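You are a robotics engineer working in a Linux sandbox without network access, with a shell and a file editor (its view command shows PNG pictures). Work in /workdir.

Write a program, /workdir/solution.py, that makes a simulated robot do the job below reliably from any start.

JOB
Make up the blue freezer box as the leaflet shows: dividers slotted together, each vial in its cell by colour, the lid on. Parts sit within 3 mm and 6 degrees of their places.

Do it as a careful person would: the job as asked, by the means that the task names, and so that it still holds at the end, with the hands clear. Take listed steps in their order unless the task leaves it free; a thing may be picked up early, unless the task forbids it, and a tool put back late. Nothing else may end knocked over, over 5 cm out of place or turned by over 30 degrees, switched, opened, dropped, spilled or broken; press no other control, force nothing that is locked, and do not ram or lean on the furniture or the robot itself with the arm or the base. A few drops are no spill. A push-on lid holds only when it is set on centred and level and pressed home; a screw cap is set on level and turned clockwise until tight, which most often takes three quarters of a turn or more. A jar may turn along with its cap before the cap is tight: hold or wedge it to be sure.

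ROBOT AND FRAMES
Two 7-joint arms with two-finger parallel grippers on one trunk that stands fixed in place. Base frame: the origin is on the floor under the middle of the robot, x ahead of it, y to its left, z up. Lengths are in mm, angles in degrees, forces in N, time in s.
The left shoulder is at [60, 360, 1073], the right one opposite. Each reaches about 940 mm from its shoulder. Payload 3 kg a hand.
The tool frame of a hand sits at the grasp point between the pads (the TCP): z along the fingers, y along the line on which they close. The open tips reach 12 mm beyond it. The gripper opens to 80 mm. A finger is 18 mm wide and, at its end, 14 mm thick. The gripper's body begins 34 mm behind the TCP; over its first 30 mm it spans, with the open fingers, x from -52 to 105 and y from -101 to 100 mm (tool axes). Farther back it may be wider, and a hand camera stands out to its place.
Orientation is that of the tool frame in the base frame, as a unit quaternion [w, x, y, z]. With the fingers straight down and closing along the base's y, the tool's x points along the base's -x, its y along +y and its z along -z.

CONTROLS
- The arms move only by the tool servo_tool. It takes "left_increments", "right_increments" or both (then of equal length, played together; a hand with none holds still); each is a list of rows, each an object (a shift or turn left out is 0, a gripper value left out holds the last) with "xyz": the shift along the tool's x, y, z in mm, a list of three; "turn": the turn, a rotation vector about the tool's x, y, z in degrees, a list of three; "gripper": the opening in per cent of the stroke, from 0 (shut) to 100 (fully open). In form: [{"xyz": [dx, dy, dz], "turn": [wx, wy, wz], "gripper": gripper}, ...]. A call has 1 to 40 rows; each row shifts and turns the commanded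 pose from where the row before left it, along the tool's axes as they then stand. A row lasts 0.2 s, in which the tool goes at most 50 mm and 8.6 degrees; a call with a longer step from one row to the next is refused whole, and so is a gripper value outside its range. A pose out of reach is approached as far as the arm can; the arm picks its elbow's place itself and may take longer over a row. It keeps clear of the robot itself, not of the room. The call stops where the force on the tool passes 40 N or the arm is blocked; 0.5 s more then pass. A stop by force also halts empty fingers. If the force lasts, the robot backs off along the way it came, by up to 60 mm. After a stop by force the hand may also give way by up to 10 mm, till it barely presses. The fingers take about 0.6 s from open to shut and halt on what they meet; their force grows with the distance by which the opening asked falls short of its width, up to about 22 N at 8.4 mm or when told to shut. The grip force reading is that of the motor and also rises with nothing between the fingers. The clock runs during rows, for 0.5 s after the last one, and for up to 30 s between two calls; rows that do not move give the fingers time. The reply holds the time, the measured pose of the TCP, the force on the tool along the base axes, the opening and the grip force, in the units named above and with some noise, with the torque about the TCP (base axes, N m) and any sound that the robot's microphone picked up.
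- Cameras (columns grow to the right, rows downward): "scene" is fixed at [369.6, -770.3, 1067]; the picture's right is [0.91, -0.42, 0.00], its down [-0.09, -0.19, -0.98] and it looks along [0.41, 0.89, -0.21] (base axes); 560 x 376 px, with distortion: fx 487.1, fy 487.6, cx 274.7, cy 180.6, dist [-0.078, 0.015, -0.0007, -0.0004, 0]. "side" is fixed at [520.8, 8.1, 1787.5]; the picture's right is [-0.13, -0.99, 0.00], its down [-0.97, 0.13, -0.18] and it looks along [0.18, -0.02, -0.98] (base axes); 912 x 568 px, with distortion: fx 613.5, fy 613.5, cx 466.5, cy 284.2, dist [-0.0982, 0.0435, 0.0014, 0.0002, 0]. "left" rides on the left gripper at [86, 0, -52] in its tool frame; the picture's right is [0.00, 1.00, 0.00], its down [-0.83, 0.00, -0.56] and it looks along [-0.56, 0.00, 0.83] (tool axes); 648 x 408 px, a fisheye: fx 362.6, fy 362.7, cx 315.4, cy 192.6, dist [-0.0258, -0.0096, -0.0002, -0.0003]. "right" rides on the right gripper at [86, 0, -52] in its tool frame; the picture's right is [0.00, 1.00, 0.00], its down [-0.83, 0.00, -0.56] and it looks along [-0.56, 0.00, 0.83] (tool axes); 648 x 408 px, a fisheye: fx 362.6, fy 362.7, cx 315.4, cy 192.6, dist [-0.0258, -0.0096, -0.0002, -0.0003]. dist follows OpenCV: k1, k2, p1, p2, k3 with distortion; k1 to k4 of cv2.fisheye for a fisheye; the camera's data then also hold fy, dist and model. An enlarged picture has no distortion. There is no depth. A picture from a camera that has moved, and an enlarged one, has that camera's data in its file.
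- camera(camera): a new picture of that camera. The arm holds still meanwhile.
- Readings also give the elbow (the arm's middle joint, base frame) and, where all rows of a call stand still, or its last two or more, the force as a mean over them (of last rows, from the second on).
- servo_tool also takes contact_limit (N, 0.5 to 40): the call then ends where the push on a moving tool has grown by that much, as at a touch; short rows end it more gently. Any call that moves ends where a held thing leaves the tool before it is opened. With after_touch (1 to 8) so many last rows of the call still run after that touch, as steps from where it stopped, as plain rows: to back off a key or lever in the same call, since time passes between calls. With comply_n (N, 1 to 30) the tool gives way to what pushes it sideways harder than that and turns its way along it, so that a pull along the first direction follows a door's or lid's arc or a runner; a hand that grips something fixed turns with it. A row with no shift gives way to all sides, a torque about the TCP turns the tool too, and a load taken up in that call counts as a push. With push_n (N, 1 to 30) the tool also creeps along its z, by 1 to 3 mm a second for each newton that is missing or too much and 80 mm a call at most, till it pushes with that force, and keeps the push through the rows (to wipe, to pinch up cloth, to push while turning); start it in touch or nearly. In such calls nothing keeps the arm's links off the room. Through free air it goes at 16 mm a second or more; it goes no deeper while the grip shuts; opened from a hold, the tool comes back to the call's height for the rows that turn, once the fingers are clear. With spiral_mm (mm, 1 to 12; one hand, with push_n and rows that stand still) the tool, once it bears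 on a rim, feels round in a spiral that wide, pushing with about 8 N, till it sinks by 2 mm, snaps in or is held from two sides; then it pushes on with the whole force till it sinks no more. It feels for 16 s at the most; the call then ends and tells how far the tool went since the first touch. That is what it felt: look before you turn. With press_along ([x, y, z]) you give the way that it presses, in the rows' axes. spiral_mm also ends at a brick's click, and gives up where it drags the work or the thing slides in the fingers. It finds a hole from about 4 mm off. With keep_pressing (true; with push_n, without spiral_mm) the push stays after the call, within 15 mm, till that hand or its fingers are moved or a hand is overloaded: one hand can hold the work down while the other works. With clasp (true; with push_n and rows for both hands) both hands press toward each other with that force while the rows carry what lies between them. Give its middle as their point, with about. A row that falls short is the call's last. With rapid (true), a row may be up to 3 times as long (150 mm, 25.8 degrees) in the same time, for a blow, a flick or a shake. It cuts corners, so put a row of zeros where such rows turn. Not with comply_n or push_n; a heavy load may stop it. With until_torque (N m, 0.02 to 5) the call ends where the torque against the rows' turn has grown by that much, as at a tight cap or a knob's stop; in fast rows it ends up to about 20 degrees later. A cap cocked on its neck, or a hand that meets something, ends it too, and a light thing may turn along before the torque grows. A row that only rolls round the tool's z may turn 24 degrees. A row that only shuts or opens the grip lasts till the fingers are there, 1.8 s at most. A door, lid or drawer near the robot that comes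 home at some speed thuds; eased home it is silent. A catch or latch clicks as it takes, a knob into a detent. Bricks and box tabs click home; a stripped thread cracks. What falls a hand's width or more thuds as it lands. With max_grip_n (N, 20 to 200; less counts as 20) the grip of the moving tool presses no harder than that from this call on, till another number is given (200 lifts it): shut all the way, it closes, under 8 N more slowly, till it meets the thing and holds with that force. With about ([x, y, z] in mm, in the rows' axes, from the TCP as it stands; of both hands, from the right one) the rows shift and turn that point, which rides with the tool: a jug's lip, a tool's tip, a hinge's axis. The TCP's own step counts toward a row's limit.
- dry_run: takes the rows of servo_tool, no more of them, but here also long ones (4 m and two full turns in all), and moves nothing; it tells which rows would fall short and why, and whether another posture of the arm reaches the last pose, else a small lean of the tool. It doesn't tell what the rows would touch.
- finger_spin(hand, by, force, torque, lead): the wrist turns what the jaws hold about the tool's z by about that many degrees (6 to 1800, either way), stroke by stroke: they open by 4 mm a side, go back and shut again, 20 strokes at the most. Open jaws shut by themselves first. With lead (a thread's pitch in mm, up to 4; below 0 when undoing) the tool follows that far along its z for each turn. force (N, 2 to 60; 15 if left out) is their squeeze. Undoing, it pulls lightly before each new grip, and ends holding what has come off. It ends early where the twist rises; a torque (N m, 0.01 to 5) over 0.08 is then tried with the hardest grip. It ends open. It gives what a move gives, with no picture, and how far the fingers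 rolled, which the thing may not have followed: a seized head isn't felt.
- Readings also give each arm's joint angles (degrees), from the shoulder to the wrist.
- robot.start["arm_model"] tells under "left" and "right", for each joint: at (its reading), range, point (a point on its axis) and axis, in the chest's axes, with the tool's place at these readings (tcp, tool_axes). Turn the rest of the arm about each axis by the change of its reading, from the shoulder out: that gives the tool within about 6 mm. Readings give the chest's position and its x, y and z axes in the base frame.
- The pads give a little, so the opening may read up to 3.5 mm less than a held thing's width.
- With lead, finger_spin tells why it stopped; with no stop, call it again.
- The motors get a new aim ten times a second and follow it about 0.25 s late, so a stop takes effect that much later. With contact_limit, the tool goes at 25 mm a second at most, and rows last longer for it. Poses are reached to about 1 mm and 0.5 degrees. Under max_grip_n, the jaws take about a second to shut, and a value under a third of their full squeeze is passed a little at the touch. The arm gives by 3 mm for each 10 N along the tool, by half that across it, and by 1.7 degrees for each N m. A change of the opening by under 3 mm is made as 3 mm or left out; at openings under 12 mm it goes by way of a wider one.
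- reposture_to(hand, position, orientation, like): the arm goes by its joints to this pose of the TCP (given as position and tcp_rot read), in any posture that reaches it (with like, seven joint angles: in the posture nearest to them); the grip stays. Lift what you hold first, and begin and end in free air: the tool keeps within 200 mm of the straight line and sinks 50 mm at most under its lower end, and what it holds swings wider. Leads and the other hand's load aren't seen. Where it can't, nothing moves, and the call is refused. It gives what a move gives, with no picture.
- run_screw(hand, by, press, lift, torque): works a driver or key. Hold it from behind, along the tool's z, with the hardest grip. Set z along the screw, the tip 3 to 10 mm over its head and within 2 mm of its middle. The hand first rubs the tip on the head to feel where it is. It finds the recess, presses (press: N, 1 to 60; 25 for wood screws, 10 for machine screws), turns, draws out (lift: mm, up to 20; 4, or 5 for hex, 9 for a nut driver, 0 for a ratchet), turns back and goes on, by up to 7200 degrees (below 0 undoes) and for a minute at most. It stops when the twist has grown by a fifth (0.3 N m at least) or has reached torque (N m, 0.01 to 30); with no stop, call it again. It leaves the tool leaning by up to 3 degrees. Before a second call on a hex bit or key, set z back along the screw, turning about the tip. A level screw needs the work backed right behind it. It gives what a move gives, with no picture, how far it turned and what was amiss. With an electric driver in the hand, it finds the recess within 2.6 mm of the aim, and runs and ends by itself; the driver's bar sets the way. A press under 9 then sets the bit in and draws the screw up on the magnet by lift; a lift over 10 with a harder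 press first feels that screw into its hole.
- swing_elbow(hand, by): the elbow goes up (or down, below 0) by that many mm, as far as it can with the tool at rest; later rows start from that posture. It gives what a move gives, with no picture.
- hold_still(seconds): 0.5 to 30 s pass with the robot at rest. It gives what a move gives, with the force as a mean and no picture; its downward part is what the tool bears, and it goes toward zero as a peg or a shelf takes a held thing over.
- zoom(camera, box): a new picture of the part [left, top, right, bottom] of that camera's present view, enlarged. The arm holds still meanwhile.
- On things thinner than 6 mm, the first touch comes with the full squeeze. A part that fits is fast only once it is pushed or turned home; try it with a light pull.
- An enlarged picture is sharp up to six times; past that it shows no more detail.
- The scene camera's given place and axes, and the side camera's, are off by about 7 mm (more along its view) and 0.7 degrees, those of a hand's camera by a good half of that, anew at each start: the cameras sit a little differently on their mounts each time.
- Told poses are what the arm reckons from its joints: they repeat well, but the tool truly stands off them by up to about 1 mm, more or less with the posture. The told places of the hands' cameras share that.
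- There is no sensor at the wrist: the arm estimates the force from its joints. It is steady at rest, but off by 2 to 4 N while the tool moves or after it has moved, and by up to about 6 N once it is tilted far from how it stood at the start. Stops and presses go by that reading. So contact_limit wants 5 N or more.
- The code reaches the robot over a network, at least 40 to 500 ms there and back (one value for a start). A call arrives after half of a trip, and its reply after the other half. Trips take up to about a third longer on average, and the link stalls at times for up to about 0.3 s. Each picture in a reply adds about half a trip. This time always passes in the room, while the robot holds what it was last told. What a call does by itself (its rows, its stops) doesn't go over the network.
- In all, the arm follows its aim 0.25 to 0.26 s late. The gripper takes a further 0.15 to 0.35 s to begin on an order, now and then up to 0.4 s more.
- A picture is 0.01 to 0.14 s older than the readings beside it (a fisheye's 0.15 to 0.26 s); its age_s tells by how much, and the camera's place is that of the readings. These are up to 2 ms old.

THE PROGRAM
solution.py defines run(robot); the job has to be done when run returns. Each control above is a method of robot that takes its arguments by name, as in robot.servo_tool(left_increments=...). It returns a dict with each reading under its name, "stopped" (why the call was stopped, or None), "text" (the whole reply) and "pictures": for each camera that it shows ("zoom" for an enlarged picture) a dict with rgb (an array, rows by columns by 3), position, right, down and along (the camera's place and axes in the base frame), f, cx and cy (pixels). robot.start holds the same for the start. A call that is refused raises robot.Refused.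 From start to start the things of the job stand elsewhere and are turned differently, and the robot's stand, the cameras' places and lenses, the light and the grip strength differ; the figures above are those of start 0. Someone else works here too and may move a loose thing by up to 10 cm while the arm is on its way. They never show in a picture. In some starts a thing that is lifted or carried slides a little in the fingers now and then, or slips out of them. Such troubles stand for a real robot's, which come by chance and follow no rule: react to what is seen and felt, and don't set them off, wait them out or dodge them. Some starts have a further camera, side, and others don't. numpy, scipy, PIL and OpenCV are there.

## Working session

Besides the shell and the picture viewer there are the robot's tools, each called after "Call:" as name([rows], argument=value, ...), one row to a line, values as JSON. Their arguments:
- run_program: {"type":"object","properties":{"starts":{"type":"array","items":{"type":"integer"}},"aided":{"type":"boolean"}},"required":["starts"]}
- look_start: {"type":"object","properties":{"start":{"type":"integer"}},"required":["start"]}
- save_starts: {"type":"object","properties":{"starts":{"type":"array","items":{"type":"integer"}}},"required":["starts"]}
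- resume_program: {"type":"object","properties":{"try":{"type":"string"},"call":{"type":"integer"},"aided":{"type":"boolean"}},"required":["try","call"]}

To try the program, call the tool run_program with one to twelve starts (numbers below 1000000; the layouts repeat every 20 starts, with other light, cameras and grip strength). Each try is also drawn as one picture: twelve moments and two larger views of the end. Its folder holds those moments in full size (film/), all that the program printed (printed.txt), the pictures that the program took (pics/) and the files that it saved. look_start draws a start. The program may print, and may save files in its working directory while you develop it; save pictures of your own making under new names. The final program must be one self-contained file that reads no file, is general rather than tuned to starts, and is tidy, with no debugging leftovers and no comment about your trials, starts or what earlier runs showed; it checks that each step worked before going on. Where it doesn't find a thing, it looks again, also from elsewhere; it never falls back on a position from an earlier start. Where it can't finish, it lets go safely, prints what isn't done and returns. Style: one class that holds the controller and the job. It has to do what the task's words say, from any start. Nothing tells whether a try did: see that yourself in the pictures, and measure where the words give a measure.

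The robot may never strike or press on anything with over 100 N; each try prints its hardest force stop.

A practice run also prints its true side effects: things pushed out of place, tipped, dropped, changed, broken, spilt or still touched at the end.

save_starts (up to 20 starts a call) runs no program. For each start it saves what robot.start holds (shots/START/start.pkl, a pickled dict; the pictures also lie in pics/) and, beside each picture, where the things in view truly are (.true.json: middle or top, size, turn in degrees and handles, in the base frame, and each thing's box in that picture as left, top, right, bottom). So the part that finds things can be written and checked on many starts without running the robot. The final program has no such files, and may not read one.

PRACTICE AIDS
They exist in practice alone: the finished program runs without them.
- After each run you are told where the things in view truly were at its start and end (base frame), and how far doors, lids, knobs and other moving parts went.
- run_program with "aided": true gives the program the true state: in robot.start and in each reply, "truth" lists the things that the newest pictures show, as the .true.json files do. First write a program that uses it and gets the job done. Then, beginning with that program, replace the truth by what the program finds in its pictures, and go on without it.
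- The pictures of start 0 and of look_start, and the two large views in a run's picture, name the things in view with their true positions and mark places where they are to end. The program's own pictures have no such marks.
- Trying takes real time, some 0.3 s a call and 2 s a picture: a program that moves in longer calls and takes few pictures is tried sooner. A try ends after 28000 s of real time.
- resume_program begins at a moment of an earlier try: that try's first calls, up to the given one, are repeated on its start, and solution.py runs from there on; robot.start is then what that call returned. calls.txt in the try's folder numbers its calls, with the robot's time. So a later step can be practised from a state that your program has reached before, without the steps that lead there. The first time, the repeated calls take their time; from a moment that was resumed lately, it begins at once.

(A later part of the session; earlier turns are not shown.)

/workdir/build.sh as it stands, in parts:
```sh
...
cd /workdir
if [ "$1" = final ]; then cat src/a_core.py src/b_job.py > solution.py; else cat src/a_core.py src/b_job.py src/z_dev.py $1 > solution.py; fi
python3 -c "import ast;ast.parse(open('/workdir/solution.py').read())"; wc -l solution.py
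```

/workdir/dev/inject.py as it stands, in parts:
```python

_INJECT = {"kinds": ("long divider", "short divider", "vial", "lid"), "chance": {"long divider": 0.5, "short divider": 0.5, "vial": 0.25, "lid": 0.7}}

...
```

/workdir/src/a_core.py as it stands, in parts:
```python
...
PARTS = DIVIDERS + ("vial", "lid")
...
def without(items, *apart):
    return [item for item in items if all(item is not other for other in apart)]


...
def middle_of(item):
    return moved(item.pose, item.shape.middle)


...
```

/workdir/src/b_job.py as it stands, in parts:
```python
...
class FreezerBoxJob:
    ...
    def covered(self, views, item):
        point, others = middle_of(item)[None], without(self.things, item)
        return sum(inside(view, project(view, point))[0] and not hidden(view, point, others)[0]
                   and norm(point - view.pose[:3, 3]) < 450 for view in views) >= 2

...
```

Call:
run_program(starts=[320,321,322,323,324,329,330,334], aided=true)

```text
start 320: the program ran to its end; ended at 1114 s after 612 calls; force stops 0; side effects: none; picture: runs/033_start320/film.png
truly, at the start (base frame, mm): long divider middle [762.0, 241.0, 770.0], turned -94.0 degrees; long divider middle [800.0, 239.0, 770.0], turned -94.0 degrees; short divider middle [683.0, 292.0, 770.0], turned -94.0 degrees; short divider middle [677.0, 202.0, 770.0], turned -94.0 degrees; short divider middle [723.0, 289.0, 770.0], turned -94.0 degrees; short divider middle [717.0, 199.0, 770.0], turned -94.0 degrees; red vial middle [687.0, -163.0, 781.0], turned -88.0 degrees; yellow vial middle [689.0, -203.0, 781.0], turned -88.0 degrees; purple vial middle [690.0, -243.0, 781.0], turned -88.0 degrees; green vial middle [648.0, -262.0, 771.0], turned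 117.0 degrees; purple vial middle [726.0, -182.0, 781.0], turned -88.0 degrees; red vial middle [727.0, -222.0, 781.0], turned -88.0 degrees; yellow vial middle [729.0, -262.0, 781.0], turned -88.0 degrees; box lid middle [807.0, -219.0, 783.0], turned -88.0 degrees; vial board middle [755.0, -221.0, 755.0], turned -88.0 degrees; freezer box middle [768.0, 0.0, 775.0], turned -90.0 degrees
truly, at the end (base frame, mm): long divider middle [780.0, 1.0, 782.0], turned -90.0 degrees; long divider middle [757.0, 1.0, 782.0], turned -90.0 degrees; short divider middle [769.0, 34.0, 782.0], turned 0.0 degrees; short divider middle [769.0, -10.0, 782.0], turned 0.0 degrees; short divider middle [769.0, -33.0, 782.0], turned 0.0 degrees; short divider middle [769.0, 12.0, 782.0], turned 0.0 degrees; red vial middle [791.0, 23.0, 793.0], turned -80.0 degrees; yellow vial middle [769.0, 46.0, 793.0], turned -72.0 degrees; purple vial middle [746.0, 23.0, 793.0], turned -105.0 degrees; green vial middle [769.0, 0.0, 793.0], turned 100.0 degrees; purple vial middle [792.0, -22.0, 793.0], turned -107.0 degrees; red vial middle [746.0, -21.0, 793.0], turned -105.0 degrees; yellow vial middle [769.0, -44.0, 793.0], turned -14.0 degrees; box lid middle [769.0, 1.0, 811.0], turned -90.0 degrees
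MOVED divider board by 27 [-24. -12.]
Trying again: the fingers did not get hold of the long divider.
MOVED box by 26 [ 12. -22.] holding
Trying again: the box is not where it was.
MOVED box by 32 [-16. -28.] holding
Trying again: the box is not where it was.
The freezer box is made up.
real 1785 cpu 85 sim 1113.5

start 321: the program ran to its end; ended at 1018 s after 590 calls; force stops 0; side effects: none; picture: runs/033_start321/film.png
truly, at the start (base frame, mm): long divider middle [616.0, 287.0, 770.0], turned -85.0 degrees; long divider middle [654.0, 291.0, 770.0], turned -85.0 degrees; short divider middle [530.0, 325.0, 770.0], turned -85.0 degrees; short divider middle [538.0, 235.0, 770.0], turned -85.0 degrees; short divider middle [570.0, 328.0, 770.0], turned -85.0 degrees; short divider middle [578.0, 239.0, 770.0], turned -85.0 degrees; red vial middle [546.0, -88.0, 781.0], turned -95.0 degrees; yellow vial middle [543.0, -128.0, 781.0], turned -95.0 degrees; purple vial middle [539.0, -168.0, 781.0], turned -95.0 degrees; green vial middle [535.0, -207.0, 781.0], turned -95.0 degrees; purple vial middle [582.0, -111.0, 781.0], turned -95.0 degrees; red vial middle [579.0, -151.0, 781.0], turned -95.0 degrees; yellow vial middle [494.0, -189.0, 771.0], turned 150.0 degrees; box lid middle [658.0, -159.0, 783.0], turned -95.0 degrees; divider board middle [584.0, 285.0, 751.0], turned -85.0 degrees; vial board middle [606.0, -154.0, 755.0], turned -95.0 degrees
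truly, at the end (base frame, mm): long divider middle [630.0, 50.0, 782.0], turned -90.0 degrees; long divider middle [607.0, 50.0, 782.0], turned -90.0 degrees; short divider middle [619.0, 17.0, 782.0], turned 0.0 degrees; short divider middle [619.0, 39.0, 782.0], turned -180.0 degrees; short divider middle [618.0, 84.0, 782.0], turned 0.0 degrees; short divider middle [619.0, 61.0, 782.0], turned 0.0 degrees; red vial middle [641.0, 73.0, 793.0], turned -71.0 degrees; yellow vial middle [619.0, 94.0, 793.0], turned -80.0 degrees; purple vial middle [596.0, 72.0, 793.0], turned -114.0 degrees; green vial middle [618.0, 50.0, 793.0], turned -50.0 degrees; purple vial middle [641.0, 27.0, 793.0], turned -99.0 degrees; red vial middle [597.0, 27.0, 793.0], turned -49.0 degrees; yellow vial middle [620.0, 6.0, 793.0], turned 157.0 degrees; box lid middle [618.0, 51.0, 811.0], turned -90.0 degrees; divider board middle [584.0, 285.0, 751.0], turned -85.0 degrees; vial board middle [606.0, -154.0, 755.0], turned -95.0 degrees
MOVED box by 67 [28. 61.]
MOVED box by 15 [ 12. -10.] holding
Trying again: the box is not where it was.
MOVED divider board by 31 [23. 21.]
Trying again: the short divider is not where it was.
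MOVED lid by 87 [-48. -73.]
Trying again: the lid is not where it was.
The freezer box is made up.
real 1638 cpu 83 sim 1017.4

start 322: the program ran to its end; ended at 892 s after 655 calls; force stops 0; side effects: none; picture: runs/033_start322/film.png
truly, at the start (base frame, mm): long divider middle [701.0, 332.0, 770.0], turned -66.0 degrees; long divider middle [736.0, 348.0, 770.0], turned -66.0 degrees; short divider middle [608.0, 340.0, 770.0], turned -66.0 degrees; short divider middle [644.0, 258.0, 770.0], turned -66.0 degrees; short divider middle [645.0, 356.0, 770.0], turned -66.0 degrees; short divider middle [681.0, 274.0, 770.0], turned -66.0 degrees; red vial middle [632.0, -70.0, 781.0], turned -90.0 degrees; yellow vial middle [632.0, -110.0, 781.0], turned -90.0 degrees; purple vial middle [632.0, -150.0, 781.0], turned -90.0 degrees; green vial middle [597.0, -259.0, 748.0], turned -3.0 degrees; purple vial middle [670.0, -90.0, 781.0], turned -90.0 degrees; red vial middle [670.0, -130.0, 781.0], turned -90.0 degrees; yellow vial middle [670.0, -170.0, 781.0], turned -90.0 degrees; box lid middle [763.0, -147.0, 783.0], turned -21.0 degrees; divider board middle [672.0, 319.0, 751.0], turned -66.0 degrees; vial board middle [698.0, -130.0, 755.0], turned -90.0 degrees
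truly, at the end (base frame, mm): long divider middle [730.0, 100.0, 782.0], turned -90.0 degrees; long divider middle [707.0, 100.0, 782.0], turned -90.0 degrees; short divider middle [718.0, 67.0, 782.0], turned 0.0 degrees; short divider middle [718.0, 89.0, 782.0], turned 0.0 degrees; short divider middle [719.0, 134.0, 782.0], turned 0.0 degrees; short divider middle [718.0, 111.0, 782.0], turned -1.0 degrees; red vial middle [741.0, 123.0, 793.0], turned -70.0 degrees; yellow vial middle [718.0, 145.0, 793.0], turned -73.0 degrees; purple vial middle [696.0, 122.0, 793.0], turned -58.0 degrees; green vial middle [718.0, 101.0, 793.0], turned 11.0 degrees; purple vial middle [741.0, 78.0, 793.0], turned -18.0 degrees; red vial middle [695.0, 79.0, 793.0], turned -101.0 degrees; yellow vial middle [719.0, 55.0, 793.0], turned -63.0 degrees; box lid middle [719.0, 100.0, 811.0], turned 90.0 degrees; divider board middle [672.0, 319.0, 751.0], turned -66.0 degrees
MOVED box by 29 [ -9. -27.] holding
Trying again: the box is not where it was.
MOVED box by 57 [-31. -48.] holding
Trying again: the box is not where it was.
MOVED box by 62 [-26. -56.]
Trying again: the box is not where it was.
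Trying again: the box is not where it was.
MOVED lid by 19 [-10. -17.]
Trying again: the lid is not where it was.
The freezer box is made up.
real 1671 cpu 90 sim 891.8

start 323: the program ran to its end; ended at 1103 s after 702 calls; force stops 0; side effects: none; picture: runs/033_start323/film.png
truly, at the start (base frame, mm): long divider middle [815.0, 204.0, 770.0], turned -74.0 degrees; long divider middle [852.0, 214.0, 770.0], turned -74.0 degrees; short divider middle [724.0, 225.0, 770.0], turned -74.0 degrees; short divider middle [748.0, 138.0, 770.0], turned -74.0 degrees; short divider middle [762.0, 236.0, 770.0], turned -74.0 degrees; short divider middle [787.0, 149.0, 770.0], turned -74.0 degrees; red vial middle [732.0, -220.0, 781.0], turned -90.0 degrees; yellow vial middle [732.0, -260.0, 781.0], turned -90.0 degrees; purple vial middle [732.0, -300.0, 781.0], turned -90.0 degrees; green vial middle [689.0, -350.0, 771.0], turned 121.0 degrees; purple vial middle [730.0, -180.0, 771.0], turned -129.0 degrees; red vial middle [770.0, -280.0, 781.0], turned -90.0 degrees; yellow vial middle [752.0, -374.0, 771.0], turned 96.0 degrees; box lid middle [850.0, -280.0, 783.0], turned -90.0 degrees; divider board middle [784.0, 195.0, 751.0], turned -74.0 degrees; freezer box middle [818.0, -50.0, 775.0], turned -90.0 degrees
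truly, at the end (base frame, mm): long divider middle [830.0, -49.0, 782.0], turned -90.0 degrees; long divider middle [807.0, -49.0, 782.0], turned -90.0 degrees; short divider middle [819.0, -60.0, 782.0], turned 0.0 degrees; short divider middle [819.0, -38.0, 782.0], turned 0.0 degrees; short divider middle [819.0, -82.0, 782.0], turned 0.0 degrees; short divider middle [819.0, -16.0, 782.0], turned 0.0 degrees; red vial middle [796.0, -71.0, 793.0], turned -100.0 degrees; yellow vial middle [820.0, -94.0, 793.0], turned -128.0 degrees; purple vial middle [842.0, -72.0, 793.0], turned -123.0 degrees; green vial middle [819.0, -49.0, 793.0], turned 125.0 degrees; purple vial middle [797.0, -26.0, 793.0], turned 178.0 degrees; red vial middle [841.0, -26.0, 793.0], turned -73.0 degrees; yellow vial middle [819.0, -4.0, 793.0], turned 88.0 degrees; box lid middle [819.0, -50.0, 811.0], turned -90.0 degrees
 51 [-46.  22.] holding
Trying again: the box is not where it was.
Trying again: the short divider slipped from the fingers.
MOVED box by 38 [-33. -19.]
Trying again: the box is not where it was.
MOVED box by 90 [-89. -12.] holding
Trying again: the box is not where it was.
MOVED box by 39 [-8. 39.]
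Trying again: the box is not where it was.
The freezer box is made up.
real 1999 cpu 126 sim 1103.1

start 324: the program ran to its end; ended at 1247 s after 778 calls; force stops 0; side effects: none; picture: runs/033_start324/film.png
truly, at the start (base frame, mm): long divider middle [680.0, 352.0, 770.0], turned -76.0 degrees; long divider middle [717.0, 362.0, 770.0], turned -76.0 degrees; short divider middle [590.0, 376.0, 770.0], turned -76.0 degrees; short divider middle [612.0, 289.0, 770.0], turned -76.0 degrees; short divider middle [629.0, 386.0, 770.0], turned -76.0 degrees; short divider middle [651.0, 298.0, 770.0], turned -76.0 degrees; red vial middle [607.0, -28.0, 771.0], turned 126.0 degrees; yellow vial middle [582.0, -110.0, 781.0], turned -90.0 degrees; purple vial middle [582.0, -150.0, 781.0], turned -90.0 degrees; green vial middle [517.0, -186.0, 748.0], turned 89.0 degrees; purple vial middle [620.0, -90.0, 781.0], turned -90.0 degrees; red vial middle [620.0, -130.0, 781.0], turned -90.0 degrees; yellow vial middle [620.0, -170.0, 781.0], turned -90.0 degrees; box lid middle [685.0, -114.0, 783.0], turned -90.0 degrees; vial board middle [648.0, -130.0, 755.0], turned -90.0 degrees; divider board middle [649.0, 345.0, 751.0], turned -76.0 degrees
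truly, at the end (base frame, mm): long divider middle [679.0, 100.0, 782.0], turned -90.0 degrees; long divider middle [657.0, 100.0, 782.0], turned -90.0 degrees; short divider middle [668.0, 66.0, 782.0], turned 0.0 degrees; short divider middle [668.0, 89.0, 782.0], turned 0.0 degrees; short divider middle [668.0, 133.0, 782.0], turned 0.0 degrees; short divider middle [668.0, 111.0, 782.0], turned 0.0 degrees; red vial middle [691.0, 122.0, 793.0], turned 145.0 degrees; yellow vial middle [571.0, 145.0, 771.0], turned -94.0 degrees; purple vial middle [690.0, 77.0, 793.0], turned -96.0 degrees; green vial middle [669.0, 100.0, 793.0], turned -32.0 degrees; purple vial middle [620.0, -90.0, 781.0], turned -90.0 degrees; red vial middle [620.0, -130.0, 781.0], turned -90.0 degrees; yellow vial middle [620.0, -170.0, 781.0], turned -90.0 degrees; box lid middle [685.0, -114.0, 783.0], turned -90.0 degrees; divider board middle [649.0, 345.0, 751.0], turned -76.0 degrees
.
Trying again: the box is not where it was.
Trying again: the box is not where it was.
Trying again: the box is not where it was.
Trying again: the box is not where it was.
Trying again: the box is not where it was.
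Trying again: the box is not where it was.
Giving up: the yellow vial would not go in.
Not in place: yellow vial, yellow vial, purple vial, red vial, lid.
real 2441 cpu 302 sim 1246.8

start 329: the program ran to its end; ended at 1013 s after 650 calls; force stops 0; side effects: none; picture: runs/033_start329/film.png
truly, at the start (base frame, mm): long divider middle [721.0, 188.0, 770.0], turned -77.0 degrees; long divider middle [758.0, 197.0, 770.0], turned -77.0 degrees; short divider middle [631.0, 212.0, 770.0], turned -77.0 degrees; short divider middle [652.0, 125.0, 770.0], turned -77.0 degrees; short divider middle [670.0, 222.0, 770.0], turned -77.0 degrees; short divider middle [691.0, 134.0, 770.0], turned -77.0 degrees; red vial middle [632.0, -220.0, 781.0], turned -90.0 degrees; yellow vial middle [632.0, -260.0, 781.0], turned -90.0 degrees; purple vial middle [632.0, -300.0, 781.0], turned -90.0 degrees; green vial middle [567.0, -323.0, 748.0], turned -14.0 degrees; purple vial middle [630.0, -184.0, 771.0], turned -137.0 degrees; red vial middle [670.0, -280.0, 781.0], turned -90.0 degrees; yellow vial middle [670.0, -320.0, 781.0], turned -90.0 degrees; box lid middle [750.0, -255.0, 783.0], turned -76.0 degrees; divider board middle [690.0, 180.0, 751.0], turned -77.0 degrees; freezer box middle [718.0, -50.0, 775.0], turned -90.0 degrees
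truly, at the end (base frame, mm): long divider middle [730.0, -50.0, 782.0], turned -90.0 degrees; long divider middle [708.0, -50.0, 782.0], turned -90.0 degrees; short divider middle [719.0, -84.0, 782.0], turned 0.0 degrees; short divider middle [719.0, -61.0, 782.0], turned 0.0 degrees; short divider middle [718.0, -16.0, 782.0], turned 0.0 degrees; short divider middle [719.0, -39.0, 782.0], turned -1.0 degrees; red vial middle [741.0, -28.0, 793.0], turned -116.0 degrees; yellow vial middle [719.0, -4.0, 793.0], turned -117.0 degrees; purple vial middle [696.0, -28.0, 793.0], turned -8.0 degrees; green vial middle [717.0, -49.0, 793.0], turned 177.0 degrees; purple vial middle [740.0, -72.0, 793.0], turned -127.0 degrees; red vial middle [696.0, -72.0, 793.0], turned -94.0 degrees; yellow vial middle [718.0, -94.0, 793.0], turned -100.0 degrees; box lid middle [719.0, -49.0, 811.0], turned 90.0 degrees; vial board middle [698.0, -280.0, 755.0], turned -90.0 degrees
MOVED box by 68 [63. 26.] holding
Trying again: the box is not where it was.
MOVED box by 46 [ 31. -34.] holding
Trying again: the box is not where it was.
MOVED vial board by 18 [18. -2.]
MOVED box by 40 [ 10. -39.]
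Trying again: the box is not where it was.
The freezer box is made up.
real 1827 cpu 89 sim 1013.2

start 330: the program ran to its end; ended at 1140 s after 702 calls; force stops 0; side effects: none; picture: runs/033_start330/film.png
truly, at the start (base frame, mm): long divider middle [824.0, 404.0, 770.0], turned -84.0 degrees; long divider middle [861.0, 407.0, 770.0], turned -84.0 degrees; short divider middle [738.0, 441.0, 770.0], turned -84.0 degrees; short divider middle [746.0, 351.0, 770.0], turned -84.0 degrees; short divider middle [777.0, 444.0, 770.0], turned -84.0 degrees; short divider middle [786.0, 355.0, 770.0], turned -84.0 degrees; red vial middle [739.0, -6.0, 781.0], turned -79.0 degrees; yellow vial middle [747.0, -46.0, 781.0], turned -79.0 degrees; purple vial middle [755.0, -85.0, 781.0], turned -79.0 degrees; green vial middle [763.0, -124.0, 781.0], turned -79.0 degrees; purple vial middle [780.0, -19.0, 781.0], turned -79.0 degrees; red vial middle [788.0, -58.0, 781.0], turned -79.0 degrees; yellow vial middle [794.0, -152.0, 771.0], turned 170.0 degrees; box lid middle [867.0, -42.0, 783.0], turned -79.0 degrees; vial board middle [816.0, -53.0, 755.0], turned -79.0 degrees; freezer box middle [818.0, 150.0, 775.0], turned -90.0 degrees
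truly, at the end (base frame, mm): long divider middle [829.0, 150.0, 782.0], turned -90.0 degrees; long divider middle [807.0, 150.0, 782.0], turned -90.0 degrees; short divider middle [818.0, 184.0, 782.0], turned -180.0 degrees; short divider middle [818.0, 117.0, 782.0], turned 0.0 degrees; short divider middle [818.0, 161.0, 782.0], turned -180.0 degrees; short divider middle [818.0, 139.0, 782.0], turned -179.0 degrees; red vial middle [841.0, 172.0, 793.0], turned -50.0 degrees; yellow vial middle [818.0, 195.0, 793.0], turned -53.0 degrees; purple vial middle [796.0, 172.0, 793.0], turned -32.0 degrees; green vial middle [818.0, 150.0, 793.0], turned -38.0 degrees; purple vial middle [841.0, 127.0, 793.0], turned -31.0 degrees; red vial middle [796.0, 128.0, 793.0], turned -55.0 degrees; yellow vial middle [818.0, 105.0, 793.0], turned -179.0 degrees; box lid middle [818.0, 150.0, 811.0], turned -90.0 degrees
MOVED divider board by 46 [-19. -43.]
Trying again: the long divider is not where it was.
Trying again: the short divider slipped from the fingers.
Trying again: the fingers did not get hold of the short divider.
MOVED vial board by 31 [-29.  10.]
Trying again: the purple vial is not where it was.
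The freezer box is made up.
real 1876 cpu 109 sim 1139.6

start 334: the program ran to its end; ended at 993 s after 614 calls; force stops 0; side effects: none; picture: runs/033_start334/film.png
truly, at the start (base frame, mm): long divider middle [701.0, 235.0, 770.0], turned -80.0 degrees; long divider middle [739.0, 242.0, 770.0], turned -80.0 degrees; short divider middle [613.0, 265.0, 770.0], turned -80.0 degrees; short divider middle [629.0, 176.0, 770.0], turned -80.0 degrees; short divider middle [652.0, 272.0, 770.0], turned -80.0 degrees; short divider middle [668.0, 184.0, 770.0], turned -80.0 degrees; red vial middle [648.0, -129.0, 771.0], turned -141.0 degrees; yellow vial middle [630.0, -208.0, 781.0], turned -92.0 degrees; purple vial middle [629.0, -248.0, 781.0], turned -92.0 degrees; green vial middle [653.0, -346.0, 748.0], turned 174.0 degrees; purple vial middle [669.0, -189.0, 781.0], turned -92.0 degrees; red vial middle [667.0, -229.0, 781.0], turned -92.0 degrees; yellow vial middle [600.0, -305.0, 781.0], turned -45.0 degrees; box lid middle [750.0, -219.0, 783.0], turned 75.0 degrees; divider board middle [670.0, 230.0, 751.0], turned -80.0 degrees; vial board middle [695.0, -230.0, 755.0], turned -92.0 degrees
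truly, at the end (base frame, mm): long divider middle [730.0, 0.0, 782.0], turned -90.0 degrees; long divider middle [707.0, 0.0, 782.0], turned -90.0 degrees; short divider middle [718.0, -33.0, 782.0], turned 0.0 degrees; short divider middle [718.0, -11.0, 782.0], turned -1.0 degrees; short divider middle [719.0, 34.0, 782.0], turned 0.0 degrees; short divider middle [718.0, 11.0, 782.0], turned 0.0 degrees; red vial middle [741.0, 23.0, 793.0], turned -134.0 degrees; yellow vial middle [718.0, 45.0, 793.0], turned -67.0 degrees; purple vial middle [696.0, 23.0, 793.0], turned -109.0 degrees; green vial middle [718.0, 1.0, 793.0], turned -170.0 degrees; purple vial middle [741.0, -23.0, 793.0], turned -106.0 degrees; red vial middle [696.0, -22.0, 793.0], turned -99.0 degrees; yellow vial middle [718.0, -45.0, 793.0], turned -18.0 degrees; box lid middle [719.0, -1.0, 811.0], turned 90.0 degrees; divider board middle [670.0, 230.0, 751.0], turned -80.0 degrees; vial board middle [695.0, -230.0, 755.0], turned -92.0 degrees
MOVED box by 40 [  9. -38.]
Trying again: the box is not where it was.
MOVED box by 49 [ 46. -16.] holding
Trying again: the box is not where it was.
MOVED box by 34 [-19.  28.] holding
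Trying again: the box is not where it was.
MOVED lid by 67 [ 34. -58.]
Trying again: the lid is not where it was.
The freezer box is made up.
real 1690 cpu 89 sim 992.6
```

```bash
cd /workdir; grep -n -E "^(Trying|Giving|MOVED)" runs/033_start324/log.txt | head -14; n=$(grep -n "^MOVED" runs/033_start324/log.txt | tail -1 | cut -d: -f1); sed -n "$n,\$p" runs/033_start324/log.txt | grep -E "box|Trying|MOVED" | cut -c1-150 | head -50
```

```text
144:MOVED box by 94 [87. 37.] 
161:Trying again: the box is not where it was.
332:MOVED box by 53 [53.  5.] holding
340:Trying again: the box is not where it was.
456:MOVED vial board by 84 [71. 45.] 
464:Trying again: the purple vial is not where it was.
565:MOVED box by 16 [15. -6.] holding
573:Trying again: the box is not where it was.
605:Trying again: the box is not where it was.
635:Trying again: the box is not where it was.
681:Trying again: the box is not where it was.
709:Trying again: the box is not where it was.
737:Trying again: the box is not where it was.
780:Trying again: the box is not where it was.
MOVED box by 16 [15. -6.] holding
   [481] fit follow_box  box n=2 q=0.33 at [678.84  93.4  762.2 ] yaw -105.2 lean 0.0 d [ 0.78 -3.58 -0.06] [0.   0.   0.86]
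   [481] fit look_at_box  box n=1 q=0.33 at [682.03  94.13 761.73] yaw -106.1 lean 0.0 d [-0.8  -0.71 -0.53] [ 0.    0.   -0.02]
   [481] fit look_at_box  box n=1 q=0.23 at [683.11  92.65 762.24] yaw -106.0 lean 0.0 d [ 0.32  0.73 -0.02] [0.   0.01 0.01]
Trying again: the box is not where it was.
   [503] fit follow_box  box n=2 q=0.32 at [679.81  92.71 762.22] yaw -105.4 lean 0.0 d [ 1.18 -2.45 -0.04] [-0.    0.    0.62]
   [503] fit look_at_box  box n=1 q=0.27 at [682.67  93.43 762.36] yaw -106.1 lean 0.0 d [-0.31  0.1   0.1 ] [ 0.   -0.   -0.01]
   [503] fit look_at_box  box n=1 q=0.32 at [682.03  92.91 761.25] yaw -106.0 lean 0.0 d [ 0.37 -0.37 -1.01] [-0.  0.  0.]
Trying again: the box is not where it was.
   [523] fit follow_box  box n=2 q=0.27 at [680.47  94.33 762.26] yaw -105.7 lean 0.0 d [-0.56 -2.27 -0.  ] [0.   0.   0.34]
   [523] fit look_at_box  box n=1 q=0.25 at [683.1   93.5  762.25] yaw -106.1 lean 0.0 d [-0.5   0.5  -0.01] [ 0.   -0.   -0.01]
   [523] fit look_at_box  box n=1 q=0.30 at [682.1   92.94 761.14] yaw -106.1 lean 0.0 d [ 0.32 -0.31 -1.12] [-0.   -0.   -0.02]
Trying again: the box is not where it was.
   [560] fit follow_box  box n=2 q=0.23 at [681.35  93.22 762.23] yaw -106.8 lean 0.0 d [ 0.26 -1.11 -0.03] [ 0.    0.   -0.73]
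   [560] fit look_at_box  box n=1 q=0.20 at [682.79  93.32 762.43] yaw -106.1 lean 0.0 d [-0.24  0.25  0.17] [-0. -0.  0.]
   [560] fit look_at_box  box n=1 q=0.27 at [682.    93.41 762.43] yaw -106.1 lean 0.0 d [-0.1  -0.54  0.17] [-0.  0. -0.]
Trying again: the box is not where it was.
   [582] fit follow_box  box n=2 q=0.23 at [680.92  93.48 762.25] yaw -105.9 lean 0.0 d [ 0.13 -1.59 -0.01] [0.   0.   0.17]
   [582] fit look_at_box  box n=1 q=0.21 at [682.69  93.41 762.26] yaw -106.1 lean 0.0 d [-0.3   0.12 -0.01] [-0.   -0.   -0.01]
   [582] fit look_at_box  box n=1 q=0.28 at [681.53  93.6  762.45] yaw -106.0 lean 0.0 d [-0.16 -1.04  0.19] [-0.  0.  0.]
Trying again: the box is not where it was.
   [604] fit follow_box  box n=2 q=0.24 at [680.28  93.27 762.25] yaw -106.3 lean 0.0 d [ 0.51 -2.15 -0.02] [ 0.    0.   -0.24]
   [604] fit look_at_box  box n=1 q=0.23 at [682.69  93.2  762.49] yaw -106.1 lean 0.0 d [-0.1   0.19  0.23] [-0.   -0.   -0.01]
   [604] fit look_at_box  box n=1 q=0.25 at [681.48  93.34 762.3 ] yaw -106.0 lean 0.0 d [ 0.11 -1.02  0.04] [-0.   -0.    0.01]
Trying again: the box is not where it was.
   [642] fit follow_box  box n=2 q=0.28 at [685.16  92.52 762.25] yaw -106.8 lean 0.0 d [-0.12  2.74 -0.01] [ 0.   -0.   -0.74]
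   [642] fit look_at_box  box n=1 q=0.29 at [682.18  93.34 761.95] yaw -106.1 lean 0.0 d [-0.09 -0.35 -0.31] [ 0.   -0.   -0.02]
   [642] fit look_at_box  box n=1 q=0.30 at [682.85  93.25 762.28] yaw -106.1 lean 0.0 d [-0.18  0.32  0.02] [ 0.    0.   -0.01]
Trying again: the box is not where it was.
   [664] fit follow_box  box n=2 q=0.25 at [679.96  93.34 762.25] yaw -106.6 lean 0.0 d [ 0.53 -2.48 -0.02] [ 0.   0.  -0.5]
   [664] fit look_at_box  box n=1 q=0.23 at [682.51  93.05 762.36] yaw -106.1 lean 0.0 d [0.11 0.05 0.1 ] [ 0.    0.   -0.02]
   [664] fit look_at_box  box n=1 q=0.35 at [682.83  93.07 762.23] yaw -106.0 lean 0.0 d [-0.01  0.35 -0.03] [ 0.   -0.    0.01]
Trying again: the box is not where it was.
   [686] fit follow_box  box n=2 q=0.24 at [680.97  94.38 762.3 ] yaw -104.6 lean 0.0 d [-0.74 -1.8   0.04] [-0.    0.    1.49]
   [686] fit look_at_box  box n=1 q=0.22 at [682.5   93.13 762.3 ] yaw -106.1 lean 0.0 d [0.03 0.02 0.04] [ 0. -0. -0.]
   [686] fit look_at_box  box n=1 q=0.30 at [681.75  93.65 762.63] yaw -106.0 lean 0.0 d [-0.26 -0.85  0.37] [-0.    0.    0.01]
Trying again: the box is not where it was.
   [724] fit follow_box  box n=2 q=0.31 at [681.16  94.43 762.31] yaw -104.5 lean 0.0 d [-0.85 -1.63  0.05] [-0.    0.    1.56]
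   [724] fit look_at_box  box n=1 q=0.31 at [682.62  93.32 762.21] yaw -106.1 lean 0.0 d [-0.19  0.08 -0.05] [ 0.   -0.   -0.01]
   [724] fit look_at_box  box n=1 q=0.37 at [681.98  93.64 762.65] yaw -106.0 lean 0.0 d [-0.32 -0.62  0.39] [-0.  0.  0.]
Trying again: the box is not where it was.
   [746] fit follow_box  box n=2 q=0.27 at [681.22  94.59 762.29] yaw -104.0 lean 0.0 d [-1.02 -1.62  0.03] [-0.    0.    2.06]
   [746] fit look_at_box  box n=1 q=0.23 at [682.71  93.36 762.35] yaw -106.1 lean 0.0 d [-0.25  0.16  0.09] [ 0.   -0.   -0.02]
   [746] fit look_at_box  box n=1 q=0.32 at [681.36  93.59 762.41] yaw -106.0 lean 0.0 d [-0.1  -1.2   0.15] [-0.  0.  0.]
Trying again: the box is not where it was.
   [768] fit follow_box  box n=2 q=0.23 at [681.37  93.64 762.31] yaw -105.8 lean 0.0 d [-0.15 -1.21  0.05] [-0.   -0.    0.26]
   [768] fit look_at_box  box n=1 q=0.21 at [682.63  93.36 762.14] yaw -106.1 lean 0.0 d [-0.23  0.08 -0.12] [ 0.    0.01 -0.03]
   [768] fit look_at_box  box n=1 q=0.28 at [681.66  93.51 762.45] yaw -106.0 lean 0.0 d [-0.1  -0.89  0.19] [-0.  0.  0.]
Trying again: the box is not where it was.
```

```bash
cd /workdir && python3 - <<'E'
p='src/b_job.py'; s=open(p).read()
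def rep(a,b):
    global s
    assert s.count(a)==1,(s.count(a),a)
    s=s.replace(a,b)
rep('''        point, others = middle_of(item)[None], without(self.things, item)
        return sum(''','''        """Whether two of the views take in the thing from near by."""
        point = middle_of(item)[None]
        others = without(self.things, item) if item.kind in PARTS else []
        return sum(''')
open(p,'w').write(s)
E
sed -i 's/"long divider": 0.5, "short divider": 0.5, "vial": 0.25, "lid": 0.7/"long divider": 0.35, "short divider": 0.5, "vial": 0.15, "lid": 0.4/' dev/inject.py; ./build.sh dev/inject.py; awk 'length>100{print FILENAME": "FNR": "length}' src/a_core.py src/b_job.py
```

```text
2155 solution.py
src/b_job.py: 29: 103
src/b_job.py: 599: 103
src/b_job.py: 634: 101
src/b_job.py: 827: 101
```

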